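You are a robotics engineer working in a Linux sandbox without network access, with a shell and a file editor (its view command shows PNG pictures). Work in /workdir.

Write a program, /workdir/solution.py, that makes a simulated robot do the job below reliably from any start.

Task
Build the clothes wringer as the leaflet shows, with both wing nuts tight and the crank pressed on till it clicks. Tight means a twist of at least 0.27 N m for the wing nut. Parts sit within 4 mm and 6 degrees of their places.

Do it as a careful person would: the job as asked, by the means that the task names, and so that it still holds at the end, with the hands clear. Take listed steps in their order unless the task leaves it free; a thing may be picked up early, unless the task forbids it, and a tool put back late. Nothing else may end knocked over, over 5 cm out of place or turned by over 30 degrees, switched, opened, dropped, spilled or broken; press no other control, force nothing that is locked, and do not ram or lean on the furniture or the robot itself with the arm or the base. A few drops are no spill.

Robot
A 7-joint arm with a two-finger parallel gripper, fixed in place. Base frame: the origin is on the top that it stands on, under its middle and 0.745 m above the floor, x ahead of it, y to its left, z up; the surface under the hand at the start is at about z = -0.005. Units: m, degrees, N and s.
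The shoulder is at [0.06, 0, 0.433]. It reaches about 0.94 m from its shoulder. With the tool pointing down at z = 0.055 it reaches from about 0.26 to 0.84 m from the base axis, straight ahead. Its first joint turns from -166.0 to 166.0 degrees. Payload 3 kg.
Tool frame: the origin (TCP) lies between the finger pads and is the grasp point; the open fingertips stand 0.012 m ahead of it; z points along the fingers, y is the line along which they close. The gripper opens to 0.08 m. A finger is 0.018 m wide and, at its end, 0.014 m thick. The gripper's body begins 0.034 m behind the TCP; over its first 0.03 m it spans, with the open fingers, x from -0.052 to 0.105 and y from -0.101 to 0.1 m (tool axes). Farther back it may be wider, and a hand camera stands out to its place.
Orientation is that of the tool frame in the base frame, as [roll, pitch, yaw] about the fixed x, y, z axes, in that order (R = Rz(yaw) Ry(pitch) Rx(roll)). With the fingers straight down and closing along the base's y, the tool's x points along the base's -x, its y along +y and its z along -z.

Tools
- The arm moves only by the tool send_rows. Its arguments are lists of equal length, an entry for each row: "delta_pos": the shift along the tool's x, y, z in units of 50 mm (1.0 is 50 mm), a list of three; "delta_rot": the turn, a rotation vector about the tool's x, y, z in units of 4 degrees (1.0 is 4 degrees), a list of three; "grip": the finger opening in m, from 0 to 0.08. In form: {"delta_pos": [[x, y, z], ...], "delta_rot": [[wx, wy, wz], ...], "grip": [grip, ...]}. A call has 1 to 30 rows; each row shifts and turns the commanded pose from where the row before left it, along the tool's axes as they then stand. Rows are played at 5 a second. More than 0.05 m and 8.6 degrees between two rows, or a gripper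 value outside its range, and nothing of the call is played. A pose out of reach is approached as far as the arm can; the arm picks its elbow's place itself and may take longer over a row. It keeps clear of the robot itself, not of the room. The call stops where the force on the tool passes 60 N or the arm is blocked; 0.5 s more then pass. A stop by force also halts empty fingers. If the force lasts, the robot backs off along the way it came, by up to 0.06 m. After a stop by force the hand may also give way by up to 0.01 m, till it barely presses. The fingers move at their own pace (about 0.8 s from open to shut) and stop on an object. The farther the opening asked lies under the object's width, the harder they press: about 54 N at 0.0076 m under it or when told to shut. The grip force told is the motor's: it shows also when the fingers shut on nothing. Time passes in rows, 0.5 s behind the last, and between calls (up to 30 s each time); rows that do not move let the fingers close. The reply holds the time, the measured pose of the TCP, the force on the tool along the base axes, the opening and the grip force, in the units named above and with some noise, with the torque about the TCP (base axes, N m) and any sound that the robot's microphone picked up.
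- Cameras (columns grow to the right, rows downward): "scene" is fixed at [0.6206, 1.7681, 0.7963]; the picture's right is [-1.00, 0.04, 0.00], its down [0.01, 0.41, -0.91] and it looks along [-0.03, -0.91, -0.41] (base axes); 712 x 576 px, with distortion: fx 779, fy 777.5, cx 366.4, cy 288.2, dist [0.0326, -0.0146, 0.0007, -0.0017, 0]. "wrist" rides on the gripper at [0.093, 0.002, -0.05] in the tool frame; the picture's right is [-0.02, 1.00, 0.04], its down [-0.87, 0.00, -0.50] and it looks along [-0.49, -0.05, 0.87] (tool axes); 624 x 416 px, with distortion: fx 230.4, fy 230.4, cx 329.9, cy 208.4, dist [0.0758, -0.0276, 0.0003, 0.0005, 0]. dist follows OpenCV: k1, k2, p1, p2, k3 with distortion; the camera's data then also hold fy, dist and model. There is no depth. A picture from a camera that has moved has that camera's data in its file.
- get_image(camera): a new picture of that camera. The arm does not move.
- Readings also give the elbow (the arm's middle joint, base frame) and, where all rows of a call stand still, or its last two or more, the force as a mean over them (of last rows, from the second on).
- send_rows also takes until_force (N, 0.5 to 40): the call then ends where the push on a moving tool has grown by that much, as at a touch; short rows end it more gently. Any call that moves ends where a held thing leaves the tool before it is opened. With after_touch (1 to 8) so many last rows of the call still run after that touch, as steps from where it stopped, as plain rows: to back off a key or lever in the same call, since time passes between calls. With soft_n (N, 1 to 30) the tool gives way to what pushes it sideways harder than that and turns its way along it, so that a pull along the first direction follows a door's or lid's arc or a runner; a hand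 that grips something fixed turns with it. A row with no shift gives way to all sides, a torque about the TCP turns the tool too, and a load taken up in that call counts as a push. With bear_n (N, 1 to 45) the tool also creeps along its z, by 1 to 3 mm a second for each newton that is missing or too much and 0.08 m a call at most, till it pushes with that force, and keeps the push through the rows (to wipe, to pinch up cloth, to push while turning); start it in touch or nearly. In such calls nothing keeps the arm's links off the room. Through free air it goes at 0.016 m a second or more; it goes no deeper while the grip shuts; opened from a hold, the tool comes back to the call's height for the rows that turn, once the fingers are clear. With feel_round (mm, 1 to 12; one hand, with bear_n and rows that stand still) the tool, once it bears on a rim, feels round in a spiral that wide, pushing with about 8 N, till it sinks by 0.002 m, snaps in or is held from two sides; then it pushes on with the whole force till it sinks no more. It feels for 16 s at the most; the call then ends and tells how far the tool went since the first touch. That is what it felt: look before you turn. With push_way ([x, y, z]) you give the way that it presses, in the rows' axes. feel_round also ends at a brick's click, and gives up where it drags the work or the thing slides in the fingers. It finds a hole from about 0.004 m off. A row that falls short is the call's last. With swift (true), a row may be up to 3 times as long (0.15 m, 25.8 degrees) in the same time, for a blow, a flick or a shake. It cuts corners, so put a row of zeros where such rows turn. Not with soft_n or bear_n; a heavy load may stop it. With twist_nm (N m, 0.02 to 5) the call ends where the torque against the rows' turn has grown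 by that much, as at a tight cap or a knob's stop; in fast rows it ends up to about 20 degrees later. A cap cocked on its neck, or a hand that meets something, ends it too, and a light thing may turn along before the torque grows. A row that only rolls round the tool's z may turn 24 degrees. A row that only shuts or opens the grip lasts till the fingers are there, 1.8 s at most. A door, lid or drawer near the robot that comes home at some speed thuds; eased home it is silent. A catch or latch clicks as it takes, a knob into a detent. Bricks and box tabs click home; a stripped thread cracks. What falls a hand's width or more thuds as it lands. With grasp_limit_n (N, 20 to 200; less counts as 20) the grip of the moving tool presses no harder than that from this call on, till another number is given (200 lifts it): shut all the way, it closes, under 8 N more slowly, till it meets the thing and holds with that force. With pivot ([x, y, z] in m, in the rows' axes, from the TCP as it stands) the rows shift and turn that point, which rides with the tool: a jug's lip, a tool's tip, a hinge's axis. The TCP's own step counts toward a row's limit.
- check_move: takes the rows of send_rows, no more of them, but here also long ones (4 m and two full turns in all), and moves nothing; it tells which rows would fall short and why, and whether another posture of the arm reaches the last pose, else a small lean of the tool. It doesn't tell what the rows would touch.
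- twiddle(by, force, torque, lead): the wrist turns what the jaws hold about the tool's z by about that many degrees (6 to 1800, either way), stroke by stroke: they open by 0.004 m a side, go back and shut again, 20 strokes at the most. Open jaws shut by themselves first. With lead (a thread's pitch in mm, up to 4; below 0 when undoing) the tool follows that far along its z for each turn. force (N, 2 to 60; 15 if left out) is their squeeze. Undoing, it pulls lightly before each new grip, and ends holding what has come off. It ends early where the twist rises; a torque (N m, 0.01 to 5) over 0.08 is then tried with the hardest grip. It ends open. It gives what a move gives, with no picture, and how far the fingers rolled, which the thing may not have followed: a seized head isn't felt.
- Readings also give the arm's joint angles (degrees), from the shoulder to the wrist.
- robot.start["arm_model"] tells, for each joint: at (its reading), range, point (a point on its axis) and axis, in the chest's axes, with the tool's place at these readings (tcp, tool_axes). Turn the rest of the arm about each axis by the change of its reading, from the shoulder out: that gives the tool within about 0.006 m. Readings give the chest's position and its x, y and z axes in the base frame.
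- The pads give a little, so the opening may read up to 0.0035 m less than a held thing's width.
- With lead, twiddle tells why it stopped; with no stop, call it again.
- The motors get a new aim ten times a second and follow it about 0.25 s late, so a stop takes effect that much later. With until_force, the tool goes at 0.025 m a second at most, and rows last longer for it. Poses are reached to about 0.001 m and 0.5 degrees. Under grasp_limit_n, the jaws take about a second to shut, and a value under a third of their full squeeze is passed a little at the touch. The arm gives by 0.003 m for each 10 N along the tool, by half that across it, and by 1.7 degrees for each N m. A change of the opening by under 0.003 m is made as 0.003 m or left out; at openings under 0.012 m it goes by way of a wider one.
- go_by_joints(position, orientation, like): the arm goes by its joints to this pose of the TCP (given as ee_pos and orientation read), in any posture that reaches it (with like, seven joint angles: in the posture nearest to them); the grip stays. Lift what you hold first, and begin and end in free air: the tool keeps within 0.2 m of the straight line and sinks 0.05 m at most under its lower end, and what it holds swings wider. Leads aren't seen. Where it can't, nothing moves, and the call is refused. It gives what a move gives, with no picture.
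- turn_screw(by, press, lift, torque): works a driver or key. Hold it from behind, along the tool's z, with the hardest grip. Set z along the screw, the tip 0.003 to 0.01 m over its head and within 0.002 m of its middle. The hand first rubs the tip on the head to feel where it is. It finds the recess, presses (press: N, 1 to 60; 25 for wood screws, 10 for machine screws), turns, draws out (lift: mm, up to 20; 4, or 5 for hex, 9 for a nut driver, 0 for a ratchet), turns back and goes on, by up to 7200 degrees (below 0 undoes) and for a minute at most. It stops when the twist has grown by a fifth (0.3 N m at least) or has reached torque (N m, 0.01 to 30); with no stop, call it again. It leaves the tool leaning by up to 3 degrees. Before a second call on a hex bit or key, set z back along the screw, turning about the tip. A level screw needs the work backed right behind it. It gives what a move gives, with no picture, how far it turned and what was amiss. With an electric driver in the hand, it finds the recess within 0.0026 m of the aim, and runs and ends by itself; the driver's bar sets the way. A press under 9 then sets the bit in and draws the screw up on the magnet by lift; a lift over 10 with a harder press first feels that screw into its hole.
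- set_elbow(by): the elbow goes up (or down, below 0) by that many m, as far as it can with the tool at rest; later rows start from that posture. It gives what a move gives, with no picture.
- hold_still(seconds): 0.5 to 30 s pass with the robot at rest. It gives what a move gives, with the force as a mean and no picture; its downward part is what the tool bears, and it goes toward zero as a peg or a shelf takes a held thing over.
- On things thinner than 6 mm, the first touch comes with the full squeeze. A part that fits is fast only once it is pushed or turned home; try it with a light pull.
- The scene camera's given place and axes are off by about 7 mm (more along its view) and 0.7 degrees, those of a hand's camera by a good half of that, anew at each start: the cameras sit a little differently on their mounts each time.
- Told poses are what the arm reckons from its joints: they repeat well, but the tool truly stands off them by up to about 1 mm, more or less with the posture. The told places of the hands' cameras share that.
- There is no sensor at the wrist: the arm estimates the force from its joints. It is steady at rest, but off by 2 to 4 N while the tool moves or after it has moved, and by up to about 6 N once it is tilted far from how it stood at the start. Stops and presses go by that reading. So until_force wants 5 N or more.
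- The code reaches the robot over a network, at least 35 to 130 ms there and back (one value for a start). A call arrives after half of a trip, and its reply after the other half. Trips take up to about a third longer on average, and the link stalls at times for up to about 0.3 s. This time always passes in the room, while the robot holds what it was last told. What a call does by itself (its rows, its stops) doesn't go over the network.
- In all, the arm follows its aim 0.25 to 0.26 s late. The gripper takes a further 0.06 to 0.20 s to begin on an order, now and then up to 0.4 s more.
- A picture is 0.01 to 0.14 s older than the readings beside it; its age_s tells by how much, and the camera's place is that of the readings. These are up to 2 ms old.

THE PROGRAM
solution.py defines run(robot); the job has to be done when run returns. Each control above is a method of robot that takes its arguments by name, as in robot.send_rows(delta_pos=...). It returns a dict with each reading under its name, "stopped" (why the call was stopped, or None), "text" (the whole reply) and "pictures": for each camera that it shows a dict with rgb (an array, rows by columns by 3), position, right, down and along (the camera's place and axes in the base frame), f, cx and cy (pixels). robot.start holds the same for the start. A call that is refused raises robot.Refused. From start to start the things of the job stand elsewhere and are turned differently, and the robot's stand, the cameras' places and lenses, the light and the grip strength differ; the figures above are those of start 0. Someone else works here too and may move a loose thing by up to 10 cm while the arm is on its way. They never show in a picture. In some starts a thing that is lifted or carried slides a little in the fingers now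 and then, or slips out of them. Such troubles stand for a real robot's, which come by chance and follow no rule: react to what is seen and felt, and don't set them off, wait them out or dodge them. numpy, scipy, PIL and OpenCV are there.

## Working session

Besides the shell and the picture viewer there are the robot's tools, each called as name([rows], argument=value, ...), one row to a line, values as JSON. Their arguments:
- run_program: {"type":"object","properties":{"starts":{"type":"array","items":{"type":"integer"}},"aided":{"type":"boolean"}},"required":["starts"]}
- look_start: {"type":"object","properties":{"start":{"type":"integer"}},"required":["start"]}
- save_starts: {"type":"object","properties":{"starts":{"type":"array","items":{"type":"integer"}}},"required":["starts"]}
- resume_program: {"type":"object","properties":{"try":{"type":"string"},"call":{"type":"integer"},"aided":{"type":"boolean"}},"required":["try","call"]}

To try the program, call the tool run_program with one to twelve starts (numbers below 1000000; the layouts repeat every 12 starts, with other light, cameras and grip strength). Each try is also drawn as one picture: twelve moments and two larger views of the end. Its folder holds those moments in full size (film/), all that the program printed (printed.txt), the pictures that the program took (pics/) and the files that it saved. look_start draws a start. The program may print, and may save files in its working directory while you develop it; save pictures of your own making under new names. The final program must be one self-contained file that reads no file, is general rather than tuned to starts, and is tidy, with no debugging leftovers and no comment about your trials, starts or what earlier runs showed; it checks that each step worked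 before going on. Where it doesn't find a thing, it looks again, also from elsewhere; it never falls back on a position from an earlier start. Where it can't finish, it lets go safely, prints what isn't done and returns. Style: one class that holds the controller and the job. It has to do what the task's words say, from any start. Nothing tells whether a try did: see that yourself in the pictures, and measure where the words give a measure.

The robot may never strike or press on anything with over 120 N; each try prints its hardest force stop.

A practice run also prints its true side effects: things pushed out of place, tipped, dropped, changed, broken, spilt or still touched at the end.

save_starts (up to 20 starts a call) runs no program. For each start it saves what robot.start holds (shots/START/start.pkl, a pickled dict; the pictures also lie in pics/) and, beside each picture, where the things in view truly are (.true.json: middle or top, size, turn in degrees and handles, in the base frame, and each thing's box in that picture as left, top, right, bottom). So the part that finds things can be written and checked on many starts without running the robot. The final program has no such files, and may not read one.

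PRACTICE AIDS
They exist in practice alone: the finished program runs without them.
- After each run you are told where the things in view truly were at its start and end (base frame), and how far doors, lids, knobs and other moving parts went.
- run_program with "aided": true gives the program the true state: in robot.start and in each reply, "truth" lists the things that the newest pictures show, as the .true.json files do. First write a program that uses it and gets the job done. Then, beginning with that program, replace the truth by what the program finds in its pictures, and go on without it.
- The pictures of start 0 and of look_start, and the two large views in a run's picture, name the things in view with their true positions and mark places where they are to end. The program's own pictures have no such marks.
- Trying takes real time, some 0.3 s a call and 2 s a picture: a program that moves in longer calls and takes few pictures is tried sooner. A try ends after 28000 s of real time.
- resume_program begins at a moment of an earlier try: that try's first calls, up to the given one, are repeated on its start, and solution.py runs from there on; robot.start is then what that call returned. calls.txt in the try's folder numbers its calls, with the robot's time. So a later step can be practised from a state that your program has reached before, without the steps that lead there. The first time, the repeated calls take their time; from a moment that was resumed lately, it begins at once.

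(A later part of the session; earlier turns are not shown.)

run_program(starts=[400,401,402,403,404,405,406,407,408,409,410,411])

```text
start 400: the program ran to its end; ended at 1293 s after 663 calls; force stops 0; side effects: none; picture: runs/064_start400/film.png
truly, at the start (base frame, m): drip pan middle [0.624, 0.358, 0.011], turned -34.0 degrees; drive roller middle [0.744, 0.156, 0.024], turned -35.0 degrees; top roller middle [0.673, 0.193, 0.024], turned -35.0 degrees; top bar middle [0.866, 0.082, 0.017], turned 63.0 degrees; feed shelf middle [0.424, 0.504, 0.013], turned 148.0 degrees; bearing fork middle [0.19, 0.342, 0.032], turned -45.0 degrees; pressure block middle [0.313, 0.453, 0.013], turned 85.0 degrees; coil spring middle [0.125, 0.531, 0.001], turned 87.0 degrees; cloth guide middle [0.328, 0.509, 0.012], turned 125.0 degrees; steel washer middle [0.203, 0.573, 0.01], turned 146.0 degrees; bearing fork middle [0.201, 0.417, 0.032], turned 38.0 degrees; pressure block middle [0.374, 0.608, 0.013], turned -74.0 degrees; coil spring middle [0.174, 0.527, 0.011], turned -114.0 degrees; cloth guide middle [0.241, 0.392, 0.012], turned 71.0 degrees; steel washer middle [0.249, 0.642, 0.01], turned 143.0 degrees; wringer crank middle [0.388, 0.459, 0.034], turned 145.0 degrees
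truly, at the end (base frame, m): drip pan middle [0.471, 0.262, 0.023], turned -35.0 degrees; drive roller middle [0.464, 0.267, 0.062], turned 55.0 degrees; top roller middle [0.474, 0.261, 0.101], turned 55.0 degrees; top bar middle [0.472, 0.262, 0.16], turned -35.0 degrees; feed shelf middle [0.503, 0.306, 0.072], turned 145.0 degrees; bearing fork middle [0.56, 0.2, 0.076], turned -35.0 degrees; pressure block middle [0.559, 0.199, 0.12], turned -35.0 degrees; cloth guide middle [0.446, 0.347, 0.089], turned 123.0 degrees; steel washer middle [0.547, 0.182, 0.159], turned 77.0 degrees; bearing fork middle [0.384, 0.323, 0.076], turned 145.0 degrees; pressure block middle [0.384, 0.323, 0.12], turned 145.0 degrees; coil spring middle [0.385, 0.324, 0.134], turned -55.0 degrees; cloth guide middle [0.56, 0.267, 0.089], turned 49.0 degrees; steel washer middle [0.396, 0.34, 0.159], turned 57.0 degrees; wringer crank middle [0.341, 0.353, 0.043], turned 54.0 degrees; wing nut middle [0.547, 0.182, 0.171], turned -87.0 degrees
The wringer is built: both wing nuts are tight and the crank has clicked on.

start 401: the program ran to its end; ended at 1240 s after 627 calls; force stops 0; side effects: none; picture: runs/064_start401/film.png
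truly, at the start (base frame, m): drip pan middle [0.746, 0.126, 0.016], turned -56.0 degrees; drive roller middle [0.789, -0.122, 0.028], turned -52.0 degrees; top roller middle [0.734, -0.067, 0.028], turned 128.0 degrees; top bar middle [0.805, -0.209, 0.027], turned 47.0 degrees; feed shelf middle [0.618, 0.288, 0.017], turned 144.0 degrees; bearing fork middle [0.497, 0.283, 0.035], turned 16.0 degrees; pressure block middle [0.405, 0.2, 0.018], turned 76.0 degrees; coil spring middle [0.305, 0.45, 0.007], turned 22.0 degrees; cloth guide middle [0.498, 0.374, 0.017], turned 35.0 degrees; steel washer middle [0.418, 0.404, 0.015], turned 113.0 degrees; bearing fork middle [0.417, 0.319, 0.035], turned -66.0 degrees; pressure block middle [0.576, 0.386, 0.018], turned 170.0 degrees; coil spring middle [0.333, 0.408, 0.007], turned -94.0 degrees; cloth guide middle [0.332, 0.23, 0.017], turned 146.0 degrees; steel washer middle [0.474, 0.453, 0.015], turned -47.0 degrees; wringer crank middle [0.595, 0.225, 0.015], turned 151.0 degrees
truly, at the end (base frame, m): drip pan middle [0.572, 0.049, 0.027], turned 128.0 degrees; drive roller middle [0.567, 0.055, 0.064], turned 38.0 degrees; top roller middle [0.572, 0.048, 0.101], turned -142.0 degrees; top bar middle [0.571, 0.05, 0.157], turned 128.0 degrees; feed shelf middle [0.612, 0.08, 0.074], turned 128.0 degrees; bearing fork middle [0.509, 0.128, 0.077], turned 128.0 degrees; pressure block middle [0.634, -0.031, 0.119], turned 128.0 degrees; coil spring middle [0.51, 0.128, 0.132], turned -1.0 degrees; cloth guide middle [0.571, 0.132, 0.089], turned 26.0 degrees; steel washer middle [0.618, -0.044, 0.155], turned -164.0 degrees; bearing fork middle [0.634, -0.031, 0.077], turned -52.0 degrees; pressure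 block middle [0.51, 0.128, 0.119], turned 128.0 degrees; cloth guide middle [0.653, 0.029, 0.089], turned 138.0 degrees; steel washer middle [0.525, 0.141, 0.155], turned 36.0 degrees; wringer crank middle [0.479, 0.167, 0.046], turned -140.0 degrees; wing nut middle [0.618, -0.044, 0.167], turned -164.0 degrees
The wringer is built: both wing nuts are tight and the crank has clicked on.

start 402: the program ran to its end; ended at 1328 s after 687 calls; force stops 1, the hardest at 60 N; side effects: none; picture: runs/064_start402/film.png
truly, at the start (base frame, m): drip pan middle [0.614, 0.277, 0.019], turned -30.0 degrees; drive roller middle [0.741, 0.07, 0.032], turned -33.0 degrees; top roller middle [0.671, 0.105, 0.032], turned -33.0 degrees; top bar middle [0.821, -0.038, 0.029], turned -106.0 degrees; feed shelf middle [0.421, 0.393, 0.021], turned -32.0 degrees; bearing fork middle [0.272, 0.286, 0.039], turned 98.0 degrees; pressure block middle [0.331, 0.556, 0.016], turned 180.0 degrees; coil spring middle [0.127, 0.451, 0.009], turned 1.0 degrees; cloth guide middle [0.205, 0.344, 0.02], turned 125.0 degrees; steel washer middle [0.203, 0.466, 0.018], turned -11.0 degrees; bearing fork middle [0.3, 0.332, 0.039], turned 71.0 degrees; pressure block middle [0.204, 0.238, 0.021], turned -110.0 degrees; coil spring middle [0.067, 0.343, 0.009], turned 157.0 degrees; cloth guide middle [0.29, 0.478, 0.02], turned 31.0 degrees; steel washer middle [0.241, 0.529, 0.018], turned 147.0 degrees; wringer crank middle [0.179, 0.544, 0.013], turned -173.0 degrees
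truly, at the end (base frame, m): drip pan middle [0.472, 0.167, 0.031], turned -34.0 degrees; drive roller middle [0.463, 0.171, 0.069], turned 57.0 degrees; top roller middle [0.473, 0.166, 0.107], turned -123.0 degrees; top bar middle [0.47, 0.166, 0.166], turned -34.0 degrees; feed shelf middle [0.499, 0.212, 0.079], turned -33.0 degrees; bearing fork middle [0.559, 0.108, 0.082], turned 146.0 degrees; pressure block middle [0.383, 0.225, 0.126], turned 147.0 degrees; coil spring middle [0.383, 0.226, 0.14], turned -28.0 degrees; cloth guide middle [0.557, 0.174, 0.095], turned 99.0 degrees; steel washer middle [0.546, 0.091, 0.164], turned -101.0 degrees; bearing fork middle [0.383, 0.225, 0.082], turned 146.0 degrees; pressure block middle [0.559, 0.109, 0.126], turned 147.0 degrees; coil spring middle [0.56, 0.108, 0.14], turned 79.0 degrees; cloth guide middle [0.443, 0.249, 0.095], turned 22.0 degrees; steel washer middle [0.394, 0.243, 0.164], turned 118.0 degrees; wringer crank middle [0.339, 0.253, 0.051], turned 55.0 degrees
The wringer is built: both wing nuts are tight and the crank has clicked on.

start 403: the program ran to its end; ended at 1413 s after 731 calls; force stops 0; side effects: none; picture: runs/064_start403/film.png
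truly, at the start (base frame, m): drip pan middle [0.501, -0.464, 0.017], turned -94.0 degrees; drive roller middle [0.365, -0.639, 0.029], turned 81.0 degrees; top roller middle [0.368, -0.564, 0.029], turned 81.0 degrees; top bar middle [0.279, -0.807, 0.018], turned 40.0 degrees; feed shelf middle [0.526, -0.255, 0.019], turned -98.0 degrees; bearing fork middle [0.239, -0.086, 0.01], turned 156.0 degrees; pressure block middle [0.438, -0.126, 0.019], turned 131.0 degrees; coil spring middle [0.399, 0.035, 0.008], turned -90.0 degrees; cloth guide middle [0.295, -0.139, 0.018], turned 64.0 degrees; steel washer middle [0.491, -0.02, 0.016], turned -113.0 degrees; bearing fork middle [0.33, -0.135, 0.037], turned 111.0 degrees; pressure block middle [0.43, -0.051, 0.019], turned -6.0 degrees; coil spring middle [0.479, 0.057, 0.008], turned -19.0 degrees; cloth guide middle [0.373, 0.013, 0.018], turned -91.0 degrees; steel washer middle [0.562, -0.031, 0.016], turned 75.0 degrees; wringer crank middle [0.604, -0.245, 0.012], turned 80.0 degrees
truly, at the end (base frame, m): drip pan middle [0.344, -0.365, 0.028], turned -100.0 degrees; drive roller middle [0.346, -0.359, 0.064], turned -9.0 degrees; top roller middle [0.343, -0.369, 0.101], turned -9.0 degrees; top bar middle [0.345, -0.367, 0.156], turned -99.0 degrees; feed shelf middle [0.394, -0.376, 0.074], turned -99.0 degrees; bearing fork middle [0.328, -0.466, 0.077], turned -99.0 degrees; pressure block middle [0.36, -0.269, 0.119], turned 81.0 degrees; coil spring middle [0.329, -0.466, 0.132], turned -112.0 degrees; cloth guide middle [0.384, -0.439, 0.089], turned 20.0 degrees; steel washer middle [0.308, -0.462, 0.155], turned 154.0 degrees; bearing fork middle [0.36, -0.269, 0.077], turned 81.0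 degrees; pressure block middle [0.328, -0.466, 0.119], turned 81.0 degrees; coil spring middle [0.361, -0.269, 0.132], turned -29.0 degrees; cloth guide middle [0.405, -0.312, 0.089], turned -105.0 degrees; steel washer middle [0.381, -0.273, 0.155], turned 55.0 degrees; wringer crank middle [0.369, -0.221, 0.047], turned 173.0 degrees
The wringer is built: both wing nuts are tight and the crank has clicked on.

start 404: the program ran to its end; ended at 1306 s after 680 calls; force stops 0; side effects: none; picture: runs/064_start404/film.png
truly, at the start (base frame, m): drip pan middle [0.71, 0.178, 0.014], turned 134.0 degrees; drive roller middle [0.755, -0.067, 0.026], turned 130.0 degrees; top roller middle [0.699, -0.015, 0.026], turned 130.0 degrees; top bar middle [0.901, -0.091, 0.022], turned 25.0 degrees; feed shelf middle [0.587, 0.323, 0.015], turned 129.0 degrees; bearing fork middle [0.284, 0.328, 0.033], turned -8.0 degrees; pressure block middle [0.355, 0.327, 0.015], turned 88.0 degrees; coil spring middle [0.327, 0.418, 0.014], turned -29.0 degrees; cloth guide middle [0.567, 0.42, 0.005], turned 69.0 degrees; steel washer middle [0.364, 0.445, 0.012], turned 130.0 degrees; bearing fork middle [0.383, 0.259, 0.033], turned 106.0 degrees; pressure block middle [0.444, 0.339, 0.015], turned 156.0 degrees; coil spring middle [0.266, 0.469, 0.004], turned 166.0 degrees; cloth guide middle [0.432, 0.444, 0.015], turned -35.0 degrees; steel washer middle [0.417, 0.493, 0.012], turned -40.0 degrees; wringer crank middle [0.506, 0.298, 0.035], turned 130.0 degrees
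truly, at the end (base frame, m): drip pan middle [0.533, 0.098, 0.025], turned 130.0 degrees; drive roller middle [0.528, 0.103, 0.061], turned 40.0 degrees; top roller middle [0.533, 0.096, 0.098], turned 40.0 degrees; top bar middle [0.532, 0.098, 0.154], turned 130.0 degrees; feed shelf middle [0.572, 0.13, 0.071], turned 130.0 degrees; bearing fork middle [0.468, 0.174, 0.074], turned 130.0 degrees; pressure block middle [0.468, 0.175, 0.116], turned -50.0 degrees; cloth guide middle [0.615, 0.08, 0.087], turned 84.0 degrees; steel washer middle [0.582, 0.006, 0.153], turned -138.0 degrees; bearing fork middle [0.598, 0.019, 0.074], turned -50.0 degrees; pressure block middle [0.598, 0.019, 0.116], turned 130.0 degrees; coil spring middle [0.468, 0.174, 0.129], turned 138.0 degrees; cloth guide middle [0.531, 0.18, 0.087], turned -48.0 degrees; steel washer middle [0.483, 0.189, 0.153], turned 62.0 degrees; wringer crank middle [0.437, 0.212, 0.044], turned -140.0 degrees; wing nut middle [0.582, 0.006, 0.165], turned -74.0 degrees
The wringer is built: both wing nuts are tight and the crank has clicked on.

start 405: the program ran to its end; ended at 1244 s after 626 calls; force stops 0; side effects: none; picture: runs/064_start405/film.png
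truly, at the start (base frame, m): drip pan middle [0.639, 0.407, 0.021], turned -33.0 degrees; drive roller middle [0.765, 0.172, 0.033], turned -33.0 degrees; top roller middle [0.69, 0.208, 0.034], turned 147.0 degrees; top bar middle [0.877, 0.069, 0.025], turned -69.0 degrees; feed shelf middle [0.444, 0.503, 0.022], turned -36.0 degrees; bearing fork middle [0.279, 0.471, 0.041], turned 154.0 degrees; pressure block middle [0.335, 0.427, 0.023], turned -93.0 degrees; coil spring middle [0.151, 0.484, 0.021], turned 63.0 degrees; cloth guide middle [0.355, 0.654, 0.012], turned 150.0 degrees; steel washer middle [0.205, 0.564, 0.019], turned -37.0 degrees; bearing fork middle [0.121, 0.403, 0.041], turned -83.0 degrees; pressure block middle [0.227, 0.365, 0.023], turned -29.0 degrees; coil spring middle [0.163, 0.513, 0.021], turned -41.0 degrees; cloth guide middle [0.293, 0.365, 0.022], turned -175.0 degrees; steel washer middle [0.241, 0.632, 0.019], turned 169.0 degrees; wringer crank middle [0.394, 0.462, 0.044], turned 147.0 degrees
truly, at the end (base frame, m): drip pan middle [0.486, 0.267, 0.033], turned 148.0 degrees; drive roller middle [0.48, 0.272, 0.072], turned 58.0 degrees; top roller middle [0.487, 0.266, 0.111], turned -122.0 degrees; top bar middle [0.488, 0.267, 0.171], turned 147.0 degrees; feed shelf middle [0.516, 0.314, 0.082], turned -33.0 degrees; bearing fork middle [0.395, 0.325, 0.085], turned -32.0 degrees; pressure block middle [0.396, 0.325, 0.13], turned -33.0 degrees; coil spring middle [0.397, 0.325, 0.144], turned -132.0 degrees; cloth guide middle [0.576, 0.276, 0.099], turned 9.0 degrees; steel washer middle [0.566, 0.19, 0.169], turned -125.0 degrees; bearing fork middle [0.578, 0.209, 0.085], turned -33.0 degrees; pressure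 block middle [0.578, 0.209, 0.13], turned -33.0 degrees; coil spring middle [0.578, 0.209, 0.144], turned -56.0 degrees; cloth guide middle [0.457, 0.351, 0.099], turned 146.0 degrees; steel washer middle [0.408, 0.344, 0.169], turned 79.0 degrees; wringer crank middle [0.352, 0.353, 0.053], turned 56.0 degrees
The wringer is built: both wing nuts are tight and the crank has clicked on.

start 406: the program ran to its end; ended at 1283 s after 669 calls; force stops 0; side effects: none; picture: runs/064_start406/film.png
truly, at the start (base frame, m): drip pan middle [0.685, 0.152, 0.014], turned -45.0 degrees; drive roller middle [0.748, -0.07, 0.026], turned -47.0 degrees; top roller middle [0.69, -0.021, 0.026], turned -47.0 degrees; top bar middle [0.834, -0.202, 0.019], turned 167.0 degrees; feed shelf middle [0.54, 0.324, 0.015], turned -47.0 degrees; bearing fork middle [0.465, 0.44, 0.033], turned 76.0 degrees; pressure block middle [0.37, 0.404, 0.015], turned -70.0 degrees; coil spring middle [0.148, 0.377, 0.004], turned 17.0 degrees; cloth guide middle [0.423, 0.387, 0.014], turned 53.0 degrees; steel washer middle [0.324, 0.424, 0.012], turned -55.0 degrees; bearing fork middle [0.211, 0.285, 0.033], turned -50.0 degrees; pressure block middle [0.316, 0.301, 0.015], turned -151.0 degrees; coil spring middle [0.243, 0.468, 0.004], turned -148.0 degrees; cloth guide middle [0.402, 0.321, 0.014], turned 97.0 degrees; steel washer middle [0.38, 0.473, 0.012], turned 153.0 degrees; wringer crank middle [0.487, 0.253, 0.012], turned 60.0 degrees
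truly, at the end (base frame, m): drip pan middle [0.517, 0.082, 0.025], turned -47.0 degrees; drive roller middle [0.512, 0.089, 0.062], turned 43.0 degrees; top roller middle [0.519, 0.082, 0.099], turned 43.0 degrees; top bar middle [0.516, 0.083, 0.155], turned -47.0 degrees; feed shelf middle [0.555, 0.119, 0.072], turned -47.0 degrees; bearing fork middle [0.448, 0.158, 0.075], turned -47.0 degrees; pressure block middle [0.447, 0.158, 0.117], turned 133.0 degrees; cloth guide middle [0.599, 0.07, 0.087], turned 34.0 degrees; steel washer middle [0.571, -0.006, 0.154], turned -156.0 degrees; bearing fork middle [0.586, 0.008, 0.075], turned -47.0 degrees; pressure block middle [0.586, 0.008, 0.117], turned 133.0 degrees; coil spring middle [0.448, 0.159, 0.13], turned -178.0 degrees; cloth guide middle [0.51, 0.166, 0.087], turned 92.0 degrees; steel washer middle [0.463, 0.172, 0.154], turned -114.0 degrees; wringer crank middle [0.415, 0.194, 0.044], turned -137.0 degrees; wing nut middle [0.463, 0.172, 0.166], turned 173.0 degrees
The wringer is built: both wing nuts are tight and the crank has clicked on.

start 407: the program ran to its end; ended at 1355 s after 698 calls; force stops 0; side effects: none; picture: runs/064_start407/film.png
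truly, at the start (base frame, m): drip pan middle [0.691, 0.351, 0.017], turned -18.0 degrees; drive roller middle [0.796, 0.12, 0.029], turned -35.0 degrees; top roller middle [0.728, 0.155, 0.029], turned -35.0 degrees; top bar middle [0.887, 0.004, 0.022], turned -133.0 degrees; feed shelf middle [0.504, 0.447, 0.019], turned -40.0 degrees; bearing fork middle [0.322, 0.477, 0.037], turned 162.0 degrees; pressure block middle [0.201, 0.31, 0.013], turned -91.0 degrees; coil spring middle [0.223, 0.502, 0.008], turned 10.0 degrees; cloth guide middle [0.337, 0.313, 0.018], turned 137.0 degrees; steel washer middle [0.285, 0.513, 0.016], turned 156.0 degrees; bearing fork middle [0.358, 0.402, 0.037], turned -73.0 degrees; pressure block middle [0.45, 0.576, 0.01], turned -88.0 degrees; coil spring middle [0.187, 0.523, 0.008], turned -81.0 degrees; cloth guide middle [0.388, 0.449, 0.018], turned 70.0 degrees; steel washer middle [0.324, 0.577, 0.016], turned 151.0 degrees; wringer crank middle [0.554, 0.485, 0.013], turned -23.0 degrees
truly, at the end (base frame, m): drip pan middle [0.538, 0.218, 0.028], turned 145.0 degrees; drive roller middle [0.531, 0.223, 0.065], turned 55.0 degrees; top roller middle [0.539, 0.219, 0.102], turned 55.0 degrees; top bar middle [0.537, 0.219, 0.159], turned 145.0 degrees; feed shelf middle [0.566, 0.262, 0.075], turned -35.0 degrees; bearing fork middle [0.454, 0.278, 0.078], turned -35.0 degrees; pressure block middle [0.621, 0.162, 0.12], turned 145.0 degrees; cloth guide middle [0.62, 0.224, 0.091], turned 87.0 degrees; steel washer middle [0.609, 0.144, 0.157], turned -116.0 degrees; bearing fork middle [0.621, 0.161, 0.078], turned -35.0 degrees; pressure block middle [0.454, 0.278, 0.12], turned 145.0 degrees; coil spring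 middle [0.453, 0.278, 0.134], turned -11.0 degrees; cloth guide middle [0.512, 0.299, 0.091], turned 69.0 degrees; steel washer middle [0.465, 0.294, 0.157], turned -115.0 degrees; wringer crank middle [0.414, 0.305, 0.047], turned 53.0 degrees; wing nut middle [0.609, 0.144, 0.169], turned 30.0 degrees
The wringer is built: both wing nuts are tight and the crank has clicked on.

start 408: the program ran to its end; ended at 1426 s after 726 calls; force stops 0; side effects: none; picture: runs/064_start408/film.png
truly, at the start (base frame, m): drip pan middle [0.707, 0.144, 0.015], turned 120.0 degrees; drive roller middle [0.678, -0.04, 0.027], turned -55.0 degrees; top roller middle [0.73, -0.097, 0.027], turned -55.0 degrees; top bar middle [0.868, -0.186, 0.017], turned 43.0 degrees; feed shelf middle [0.58, 0.323, 0.016], turned -60.0 degrees; bearing fork middle [0.291, 0.291, 0.035], turned -57.0 degrees; pressure block middle [0.3, 0.207, 0.011], turned 30.0 degrees; coil spring middle [0.249, 0.446, 0.005], turned 77.0 degrees; cloth guide middle [0.535, 0.442, 0.016], turned 93.0 degrees; steel washer middle [0.375, 0.459, 0.014], turned -73.0 degrees; bearing fork middle [0.237, 0.334, 0.035], turned -123.0 degrees; pressure block middle [0.353, 0.33, 0.017], turned 44.0 degrees; coil spring middle [0.303, 0.425, 0.015], turned -110.0 degrees; cloth guide middle [0.415, 0.338, 0.016], turned 105.0 degrees; steel washer middle [0.439, 0.496, 0.014], turned -51.0 degrees; wringer crank middle [0.538, 0.262, 0.014], turned -54.0 degrees
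truly, at the end (base frame, m): drip pan middle [0.519, 0.088, 0.026], turned -56.0 degrees; drive roller middle [0.514, 0.095, 0.064], turned 35.0 degrees; top roller middle [0.52, 0.088, 0.101], turned 35.0 degrees; top bar middle [0.519, 0.088, 0.158], turned 125.0 degrees; feed shelf middle [0.562, 0.119, 0.074], turned -55.0 degrees; bearing fork middle [0.461, 0.173, 0.077], turned 125.0 degrees; pressure block middle [0.578, 0.003, 0.12], turned 125.0 degrees; coil spring middle [0.461, 0.174, 0.133], turned 45.0 degrees; cloth guide middle [0.6, 0.064, 0.09], turned 30.0 degrees; steel washer middle [0.56, -0.008, 0.157], turned -159.0 degrees; bearing fork middle [0.578, 0.003, 0.077], turned 125.0 degrees; pressure block middle [0.461, 0.173, 0.12], turned -55.0 degrees; coil spring middle [0.578, 0.004, 0.133], turned 161.0 degrees; cloth guide middle [0.524, 0.173, 0.09], turned 105.0 degrees; steel washer middle [0.477, 0.185, 0.157], turned -139.0 degrees; wringer crank middle [0.432, 0.214, 0.046], turned 34.0 degrees
The wringer is built: both wing nuts are tight and the crank has clicked on.

start 409: the program ran to its end; ended at 1192 s after 631 calls; force stops 0; side effects: none; picture: runs/064_start409/film.png
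truly, at the start (base frame, m): drip pan middle [0.791, 0.096, 0.017], turned 123.0 degrees; drive roller middle [0.809, -0.142, 0.029], turned -49.0 degrees; top roller middle [0.753, -0.093, 0.029], turned -49.0 degrees; top bar middle [0.884, -0.198, 0.028], turned -148.0 degrees; feed shelf middle [0.609, 0.25, 0.019], turned -68.0 degrees; bearing fork middle [0.351, 0.233, 0.036], turned -90.0 degrees; pressure block middle [0.437, 0.164, 0.019], turned 44.0 degrees; coil spring middle [0.346, 0.379, 0.008], turned 106.0 degrees; cloth guide middle [0.483, 0.279, 0.018], turned 167.0 degrees; steel washer middle [0.41, 0.352, 0.016], turned 131.0 degrees; bearing fork middle [0.57, 0.385, 0.027], turned 77.0 degrees; pressure block middle [0.46, 0.231, 0.019], turned 0.0 degrees; coil spring middle [0.326, 0.418, 0.008], turned 64.0 degrees; cloth guide middle [0.632, 0.322, 0.007], turned 122.0 degrees; steel washer middle [0.461, 0.402, 0.016], turned -35.0 degrees; wringer crank middle [0.566, 0.184, 0.016], turned 18.0 degrees
truly, at the end (base frame, m): drip pan middle [0.586, 0.013, 0.028], turned -48.0 degrees; drive roller middle [0.58, 0.019, 0.064], turned 41.0 degrees; top roller middle [0.587, 0.013, 0.101], turned 41.0 degrees; top bar middle [0.586, 0.014, 0.156], turned -49.0 degrees; feed shelf middle [0.623, 0.047, 0.074], turned -49.0 degrees; bearing fork middle [0.651, -0.061, 0.077], turned -49.0 degrees; pressure block middle [0.651, -0.061, 0.119], turned 131.0 degrees; coil spring middle [0.652, -0.061, 0.132], turned 90.0 degrees; cloth guide middle [0.58, 0.096, 0.089], turned 172.0 degrees; steel washer middle [0.636, -0.074, 0.155], turned 35.0 degrees; bearing fork middle [0.519, 0.089, 0.077], turned 131.0 degrees; pressure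 block middle [0.519, 0.089, 0.119], turned -49.0 degrees; coil spring middle [0.519, 0.089, 0.131], turned 111.0 degrees; cloth guide middle [0.666, -0.001, 0.089], turned 78.0 degrees; steel washer middle [0.534, 0.103, 0.155], turned 58.0 degrees; wringer crank middle [0.488, 0.124, 0.047], turned -138.0 degrees
The wringer is built: both wing nuts are tight and the crank has clicked on.

start 410: the program ran to its end; ended at 1319 s after 695 calls; force stops 0; side effects: none; picture: runs/064_start410/film.png
truly, at the start (base frame, m): drip pan middle [0.697, 0.041, 0.012], turned -57.0 degrees; drive roller middle [0.723, -0.204, 0.024], turned -57.0 degrees; top roller middle [0.673, -0.144, 0.024], turned -57.0 degrees; top bar middle [0.782, -0.35, 0.012], turned 33.0 degrees; feed shelf middle [0.583, 0.218, 0.013], turned -57.0 degrees; bearing fork middle [0.453, 0.283, 0.032], turned 17.0 degrees; pressure block middle [0.392, 0.217, 0.014], turned 90.0 degrees; coil spring middle [0.342, 0.333, 0.012], turned -67.0 degrees; cloth guide middle [0.44, 0.184, 0.013], turned -38.0 degrees; steel washer middle [0.383, 0.368, 0.01], turned -39.0 degrees; bearing fork middle [0.204, 0.226, 0.022], turned -110.0 degrees; pressure block middle [0.308, 0.199, 0.014], turned 63.0 degrees; coil spring middle [0.283, 0.316, 0.012], turned -168.0 degrees; cloth guide middle [0.532, 0.359, 0.013], turned -2.0 degrees; steel washer middle [0.45, 0.412, 0.01], turned 147.0 degrees; wringer crank middle [0.632, 0.268, 0.007], turned 114.0 degrees
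truly, at the end (base frame, m): drip pan middle [0.517, -0.009, 0.023], turned -57.0 degrees; drive roller middle [0.512, -0.002, 0.061], turned 33.0 degrees; top roller middle [0.518, -0.009, 0.099], turned -147.0 degrees; top bar middle [0.516, -0.01, 0.157], turned 123.0 degrees; feed shelf middle [0.561, 0.02, 0.071], turned -57.0 degrees; bearing fork middle [0.461, 0.078, 0.074], turned 123.0 degrees; pressure block middle [0.46, 0.078, 0.117], turned 123.0 degrees; coil spring middle [0.461, 0.078, 0.131], turned -80.0 degrees; cloth guide middle [0.598, -0.037, 0.087], turned -51.0 degrees; steel washer middle [0.478, 0.091, 0.155], turned -65.0 degrees; bearing fork middle [0.574, -0.097, 0.074], turned 123.0 degrees; pressure block middle [0.573, -0.097, 0.117], turned 123.0 degrees; cloth guide middle [0.525, 0.077, 0.087], turned 3.0 degrees; steel washer middle [0.555, -0.107, 0.155], turned 54.0 degrees; wringer crank middle [0.433, 0.121, 0.043], turned -144.0 degrees; wing nut middle [0.478, 0.09, 0.167], turned 95.0 degrees
The wringer is built: both wing nuts are tight and the crank has clicked on.

start 411: the program ran to its end; ended at 1474 s after 767 calls; force stops 0; side effects: none; picture: runs/064_start411/film.png
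truly, at the start (base frame, m): drip pan middle [0.624, 0.22, 0.011], turned -44.0 degrees; drive roller middle [0.71, -0.005, 0.024], turned 137.0 degrees; top roller middle [0.647, 0.04, 0.024], turned 137.0 degrees; top bar middle [0.867, -0.046, 0.015], turned -124.0 degrees; feed shelf middle [0.469, 0.383, 0.013], turned -32.0 degrees; bearing fork middle [0.328, 0.325, 0.031], turned 83.0 degrees; pressure block middle [0.227, 0.255, 0.013], turned 176.0 degrees; coil spring middle [0.179, 0.47, 0.001], turned -172.0 degrees; cloth guide middle [0.151, 0.297, 0.012], turned -6.0 degrees; steel washer middle [0.24, 0.461, 0.01], turned -51.0 degrees; bearing fork middle [0.303, 0.265, 0.031], turned -58.0 degrees; pressure block middle [0.368, 0.376, 0.013], turned 48.0 degrees; coil spring middle [0.131, 0.454, 0.001], turned 1.0 degrees; cloth guide middle [0.166, 0.341, 0.012], turned 123.0 degrees; steel washer middle [0.296, 0.52, 0.01], turned -59.0 degrees; wringer crank middle [0.464, 0.293, 0.01], turned 54.0 degrees
truly, at the end (base frame, m): drip pan middle [0.461, 0.133, 0.023], turned -42.0 degrees; drive roller middle [0.455, 0.138, 0.06], turned 48.0 degrees; top roller middle [0.462, 0.131, 0.098], turned 48.0 degrees; top bar middle [0.462, 0.132, 0.156], turned -43.0 degrees; feed shelf middle [0.498, 0.171, 0.07], turned -43.0 degrees; bearing fork middle [0.385, 0.202, 0.074], turned -43.0 degrees; pressure block middle [0.538, 0.062, 0.117], turned 137.0 degrees; coil spring middle [0.384, 0.203, 0.13], turned 158.0 degrees; cloth guide middle [0.447, 0.217, 0.086], turned -13.0 degrees; steel washer middle [0.524, 0.046, 0.154], turned -155.0 degrees; bearing fork middle [0.538, 0.061, 0.074], turned 137.0 degrees; pressure block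 middle [0.384, 0.203, 0.117], turned -43.0 degrees; coil spring middle [0.538, 0.062, 0.13], turned -38.0 degrees; cloth guide middle [0.547, 0.125, 0.086], turned 69.0 degrees; steel washer middle [0.399, 0.219, 0.154], turned -97.0 degrees; wringer crank middle [0.347, 0.236, 0.042], turned -132.0 degrees
The wringer is built: both wing nuts are tight and the crank has clicked on.
```

```bash
cd /workdir && cmp solution.py bak/solution_064.py && echo same && wc -l solution.py && ls runs | tail -20 && grep -c hold_still runs/064_start*/calls.txt; for d in runs/064_start*; do echo == $d; cat $d/printed.txt | tail -5; wc -l $d/calls.txt; done
```

```text
same
2186 solution.py
063_start347
063_start348
063_start349
063_start350
063_start351
063_start352
063_start353
064_start400
064_start401
064_start402
064_start403
064_start404
064_start405
064_start406
064_start407
064_start408
064_start409
064_start410
064_start411
x
runs/064_start400/calls.txt:1
runs/064_start401/calls.txt:0
runs/064_start402/calls.txt:0
runs/064_start403/calls.txt:0
runs/064_start404/calls.txt:0
runs/064_start405/calls.txt:1
runs/064_start406/calls.txt:0
runs/064_start407/calls.txt:2
runs/064_start408/calls.txt:2
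runs/064_start409/calls.txt:0
runs/064_start410/calls.txt:1
runs/064_start411/calls.txt:4
== runs/064_start400
The wringer is built: both wing nuts are tight and the crank has clicked on.
663 runs/064_start400/calls.txt
== runs/064_start401
The wringer is built: both wing nuts are tight and the crank has clicked on.
627 runs/064_start401/calls.txt
== runs/064_start402
The wringer is built: both wing nuts are tight and the crank has clicked on.
687 runs/064_start402/calls.txt
== runs/064_start403
The wringer is built: both wing nuts are tight and the crank has clicked on.
731 runs/064_start403/calls.txt
== runs/064_start404
The wringer is built: both wing nuts are tight and the crank has clicked on.
680 runs/064_start404/calls.txt
== runs/064_start405
The wringer is built: both wing nuts are tight and the crank has clicked on.
626 runs/064_start405/calls.txt
== runs/064_start406
The wringer is built: both wing nuts are tight and the crank has clicked on.
669 runs/064_start406/calls.txt
== runs/064_start407
The wringer is built: both wing nuts are tight and the crank has clicked on.
698 runs/064_start407/calls.txt
== runs/064_start408
The wringer is built: both wing nuts are tight and the crank has clicked on.
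726 runs/064_start408/calls.txt
== runs/064_start409
The wringer is built: both wing nuts are tight and the crank has clicked on.
631 runs/064_start409/calls.txt
== runs/064_start410
The wringer is built: both wing nuts are tight and the crank has clicked on.
695 runs/064_start410/calls.txt
== runs/064_start411
The wringer is built: both wing nuts are tight and the crank has clicked on.
767 runs/064_start411/calls.txt
```

```bash
cd /workdir && ls runs/064_start402 && head -20 runs/064_start402/calls.txt && grep -n -i -E "stop|force" runs/064_start402/calls.txt | head -60
```

```text
calls.txt
film
film.png
pics
printed.txt
solution.py
1 6.0 s send_rows
2 6.1 s get_image
3 12.0 s send_rows
4 12.1 s get_image
5 14.3 s send_rows
6 14.4 s get_image
7 17.6 s send_rows
8 17.8 s get_image
9 20.6 s send_rows
10 20.7 s get_image
11 24.8 s send_rows
12 24.9 s get_image
13 27.5 s send_rows
14 27.6 s get_image
15 29.9 s send_rows
16 30.0 s get_image
17 32.3 s send_rows
18 32.4 s get_image
19 36.4 s send_rows
20 36.5 s get_image
```

```bash
cd /workdir && cat runs/064_start402/printed.txt; ls runs/064_start402/film runs/064_start402/pics | head -40; ls runs/064_start402/pics | wc -l; grep -n "hold_still" solution.py; for d in runs/064_start*; do echo == $d; grep hold_still $d/calls.txt; done
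```

```text
The wringer is built: both wing nuts are tight and the crank has clicked on.
runs/064_start402/film:
00_0s.png
01_36s.png
02_110s.png
03_168s.png
04_238s.png
05_338s.png
06_421s.png
07_580s.png
08_794s.png
09_981s.png
10_1148s.png
11_1328s.png

runs/064_start402/pics:
000_scene.json
000_scene.png
000_wrist.json
000_wrist.png
003_wrist.json
003_wrist.png
006_wrist.json
006_wrist.png
008_wrist.json
008_wrist.png
011_wrist.json
011_wrist.png
013_wrist.json
013_wrist.png
016_wrist.json
016_wrist.png
018_wrist.json
018_wrist.png
021_wrist.json
021_wrist.png
023_wrist.json
023_wrist.png
026_wrist.json
026_wrist.png
028_wrist.json
246
919:        self.note(self.robot.hold_still(seconds=1.0))
== runs/064_start400
213 433.4 s hold_still
== runs/064_start401
== runs/064_start402
== runs/064_start403
== runs/064_start404
== runs/064_start405
217 450.7 s hold_still
== runs/064_start406
== runs/064_start407
241 492.0 s hold_still
566 1112.9 s hold_still
== runs/064_start408
234 477.0 s hold_still
448 887.4 s hold_still
== runs/064_start409
== runs/064_start410
228 449.8 s hold_still
== runs/064_start411
222 434.6 s hold_still
323 620.7 s hold_still
463 892.0 s hold_still
719 1369.1 s hold_still
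```

View /workdir/runs/064_start402/film.png

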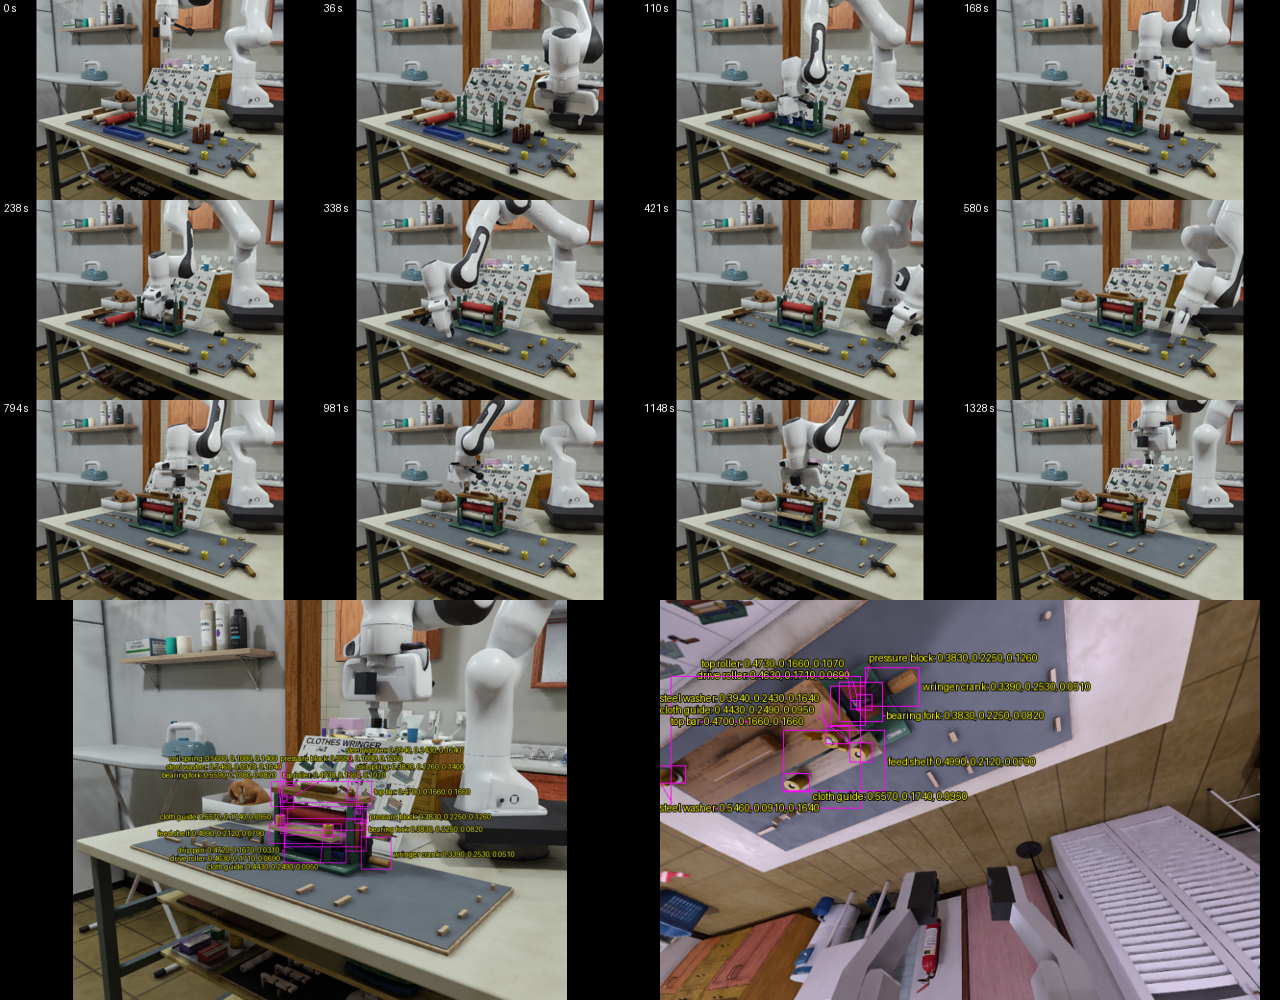

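```bash
cd /workdir && sed -n 860,1010p solution.py
```

```text
    rough = sorted((best_shift(s, shift(place) @ turn(EZ, a), [view], shifts, 3, most=150)
                    for place in places for a in range(0, 360, 4)), key=lambda f: -f[0])
    fits = [refine(s, best_shift(s, T, [view], shifts / 3, 3, most=150)[1], [view], (5, 4, 3, 2, 1.3),
                   slack=(np.eye(3), (50, 50, 3, 0.02, 0.02, 30))) for _, T in rough[:12]]
    score, frame = max(((support(s, T, [view]), T) for T in fits), key=lambda f: f[0], default=(0, None))
    return frame if score > 0.33 else None


# Stances for looking over the table: x, y, z (mm, frame axes), the camera's heading and its added dip (degrees).
SURVEY = [(-110, -10, 220, 200, 25), (-290, -60, 200, 200, 0), (-320, -70, 220, 270, 5), (-20, -40, 220, 270, 10),
          (-70, -20, 220, 360, -10), (180, -130, 215, 380, 25), (360, -150, 140, 360, 15), (360, 30, 140, 360, 15),
          (400, -60, 140, 270, 15), (240, 20, 150, 270, 15), (250, -170, 140, 270, 15), (370, -130, 140, 200, 15),
          (300, 20, 150, 190, 15)]
FRONT = [(50, -120, 130, 320, 0), (-50, -120, 130, 220, 0)]  # and for looking into the frame
LOOKOUT = 0.28  # the height from which the frame is looked for
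HOUSING_ASIDE, HOUSING_RADIUS = 0.075, 0.055  # the round housing on one side of the wrist joint
SLIGHT_TURN = 25  # degrees: a turn of the hand that is always made the short way round
HEIGHTS = (0.05, 0.08, 0.11, 0.15, 0.19, 0.22, 0.25, 0.28, 0.32)  # at which the tool may cross the table


class WringerBuilder:
    """The arm's controller and the job."""

    def __init__(self, robot):
        self.robot = robot
        self.reply = self.tool = self.joints = self.opening = None
        self.parts, self.steps, self.shunned, self.mirages, self.doubted = [], [], [], [], []
        self.held = self.hold = self.width = self.frame = self.site = None
        self.heard, self.askew, self.idle_twists = "", False, [0.05]
        self.note(robot.start)
        self.aim, self.grip = self.tool, min(self.opening, 0.08)
        model = robot.start["arm_model"]
        joints = np.array(model["point"]) + robot.start["chest position"]
        self.shoulder = joints[1]
        self.upper_arm, self.forearm = norm(joints[3] - joints[1]), norm(joints[4] - joints[3])
        wrist = np.array(model["tool_axes"]) @ (np.array(model["point"][4]) - model["tcp"])
        self.wrist_aside, self.wrist_back = norm(wrist[:2]), -wrist[2]
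        self.forearm_bend = np.radians(angle(joints[4] - joints[3], model["axis"][4]))
        self.roll_middle = np.mean(model["range"][6])
        self.mount = inverse(self.tool) @ make_view(robot.start["pictures"]["wrist"]).told
        self.lens = np.eye(4)
        self.grey = np.log(np.full(3, 128, np.float32))
        self.finger, self.palm = solid(*finger_shape(), step=3), solid(*palm_shape(self.mount[:3, 3]), step=12)
        self.wrist, self.body = solid(*wrist_shape(), step=20), solid([self.palm.pieces[0] / MM], step=50)
        self.scale = 1.0

    # ------------------------------------------------------------ the arm

    def note(self, reply):
        self.reply = reply
        self.tool = pose(Rotation.from_euler("xyz", reply["orientation"], degrees=True).as_matrix(), reply["ee_pos"])
        self.joints, self.opening = np.array(reply["joint angles"]), reply["opening"]
        self.heard += "".join(line for line in reply["text"].splitlines() if line.startswith("heard"))

    def grip_holds(self):
        """Tells whether the fingers hold their part as they did; if not, notes whether it has fallen or only turned."""
        gone = "left the tool" in (self.reply["stopped"] or "")
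        if not gone and abs(self.opening - self.width) < min(4 * MM, self.width / 2):
            return True
        self.note(self.robot.hold_still(seconds=1.0))
        self.width, self.askew = self.opening, True
        if self.opening < 0.7 * MM:
            self.lose_fallen(self.held)
            self.held = None
        return False

    def posture(self, T):
        """The arm with its elbow up and the tool at T, for one pose or an array of them."""
        x, z = T[..., :3, 0], T[..., :3, 2]
        knuckle = T[..., :3, 3] - z * self.wrist_back - self.shoulder
        inward = unit(z * dot(knuckle, z)[..., None] - knuckle)
        span = knuckle + inward * self.wrist_aside
        length, out = np.sqrt(dot(span, span)), unit(span * [1, 1, 0])
        cosine = (length ** 2 + self.forearm ** 2 - self.upper_arm ** 2) / (2 * length * self.forearm)
        dip = (np.arccos(np.clip(cosine, -1, 1)) - np.arcsin(span[..., 2] / length) + self.forearm_bend)[..., None]
        axis, level = out * np.cos(dip) - EZ * np.sin(dip), np.cross(EZ, out)
        roll = np.degrees(np.arctan2(dot(np.cross(inward, x), z), dot(inward, x))) - self.roll_middle
        wrist = span + self.shoulder
        return Record(wrist=wrist, housing=wrist + np.cross(z, inward) * HOUSING_ASIDE, axis=axis, roll=wrapped(roll),
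                      bend=np.degrees(np.arcsin(dot(np.cross(axis, z), level))), aside=dot(z, level),
                      spare=self.upper_arm + self.forearm - length)

    def lean_and_heading(self, T):
        """A tool pose as a lean from straight down and a heading, counted the way that the last joint can turn."""
        lean = swing(-EZ, T[:3, 2])
        x = lean[:3, :3].T @ T[:3, 0]
        heading = np.degrees(np.arctan2(-x[1], -x[0]))
        out = T[:3, 3] - T[:3, 2] * self.wrist_back - self.shoulder
        roll = self.posture(T).roll + self.roll_middle
        if turn_between(T, self.tool) < SLIGHT_TURN:
            roll = wrapped(roll, self.joints[6] + self.joints[4] * np.cos(np.radians(self.joints[5])))
        return rotvec(lean), wrapped(heading, np.degrees(np.arctan2(out[1], out[0])) - roll)

    def between(self, A, B, step, swivel):
        """Tool poses from A to B, at most step metres and swivel degrees apart, easing in and out."""
        (lean_a, heading_a), (lean_b, heading_b) = self.lean_and_heading(A), self.lean_and_heading(B)
        if turn_between(A, B) < SLIGHT_TURN:
            heading_b = wrapped(heading_b, heading_a)
        sweep = abs(heading_b - heading_a) + np.degrees(norm(lean_b - lean_a))
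        count = max(1, int(np.ceil(max(norm(B[:3, 3] - A[:3, 3]) / step, sweep / swivel))))
        pace = np.ones(count) if count < 3 else np.r_[0.4, np.ones(count), 0.4]
        return [pose(rotation(lean_a + (lean_b - lean_a) * u), A[:3, 3] + (B[:3, 3] - A[:3, 3]) * u)
                @ turn(EZ, heading_a + (heading_b - heading_a) * u) @ turn(EY, 180)
                for u in np.cumsum(pace) / pace.sum()]

    def play(self, poses, **options):
        """Sends the tool through the poses, one row each; tells whether all of them were played without mishap."""
        for first in range(0, len(poses), 30):
            batch = [rounded(T) for T in poses[first:first + 30]]
            rows = [inverse(a) @ b for a, b in zip([rounded(self.aim)] + batch, batch)]
            shifts = [(row[:3, 3] / 0.05).round(7).tolist() for row in rows]
            turns = [(np.degrees(rotvec(row)) / 4).round(7).tolist() for row in rows]
            grips = [float(self.grip)] * len(rows)
            try:
                self.note(self.robot.send_rows(delta_pos=shifts, delta_rot=turns, grip=grips, **options))
            except self.robot.Refused:
                return False
            self.aim = batch[-1]
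            short = (self.reply["stopped"] or "out of reach" in self.reply["text"]
                     or norm((self.tool - self.aim)[:3, 3]) > 0.03 or turn_between(self.tool, self.aim) > 12)
            if self.held and not self.grip_holds() or short:
                self.aim = self.tool
                return False
        return True

    def move(self, *goals, step=0.04, swivel=8.0, rest=0):
        """Moves through free air by way of the given poses; tells whether the tool arrived."""
        poses = []
        for a, b in zip((self.aim,) + goals, goals):
            poses += self.between(a, b, step, swivel)
        self.play(poses + poses[-1:] * rest)
        miss = inverse(self.aim) @ self.tool
        share = 1.0 if norm(miss[:3, 3]) > 2 * MM or turn_between(miss, np.eye(4)) > 1 else 0.2 * (len(poses) > 3)
        self.aim = self.aim @ pose(rotation(rotvec(miss) * share), miss[:3, 3] * share)
        return norm(self.tool[:3, 3] - goals[-1][:3, 3]) < 6 * MM and turn_between(self.tool, goals[-1]) < 3

    def steer(self, goal, step=0.004, rest=1, **options):
        """A short move that also makes up for what the tool now stands off its aim."""
        return self.play((poses := self.between(self.aim, goal @ inverse(self.tool) @ self.aim, step, 3.0))
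                         + poses[-1:] * rest, **options)

    def feel(self, goal, force, step=0.004):
        """Steers to a pose until something stands in the way; gives the distance that is left."""
        left, held = np.inf, self.held
        while not self.steer(goal, step, until_force=force) and self.held is held:
            before, left = left, norm((self.tool - goal)[:3, 3])
            if left < 1.5 * MM or left > before - MM:
                break
        return norm((self.tool - goal)[:3, 3])

    def set_grip(self, opening, **options):
```

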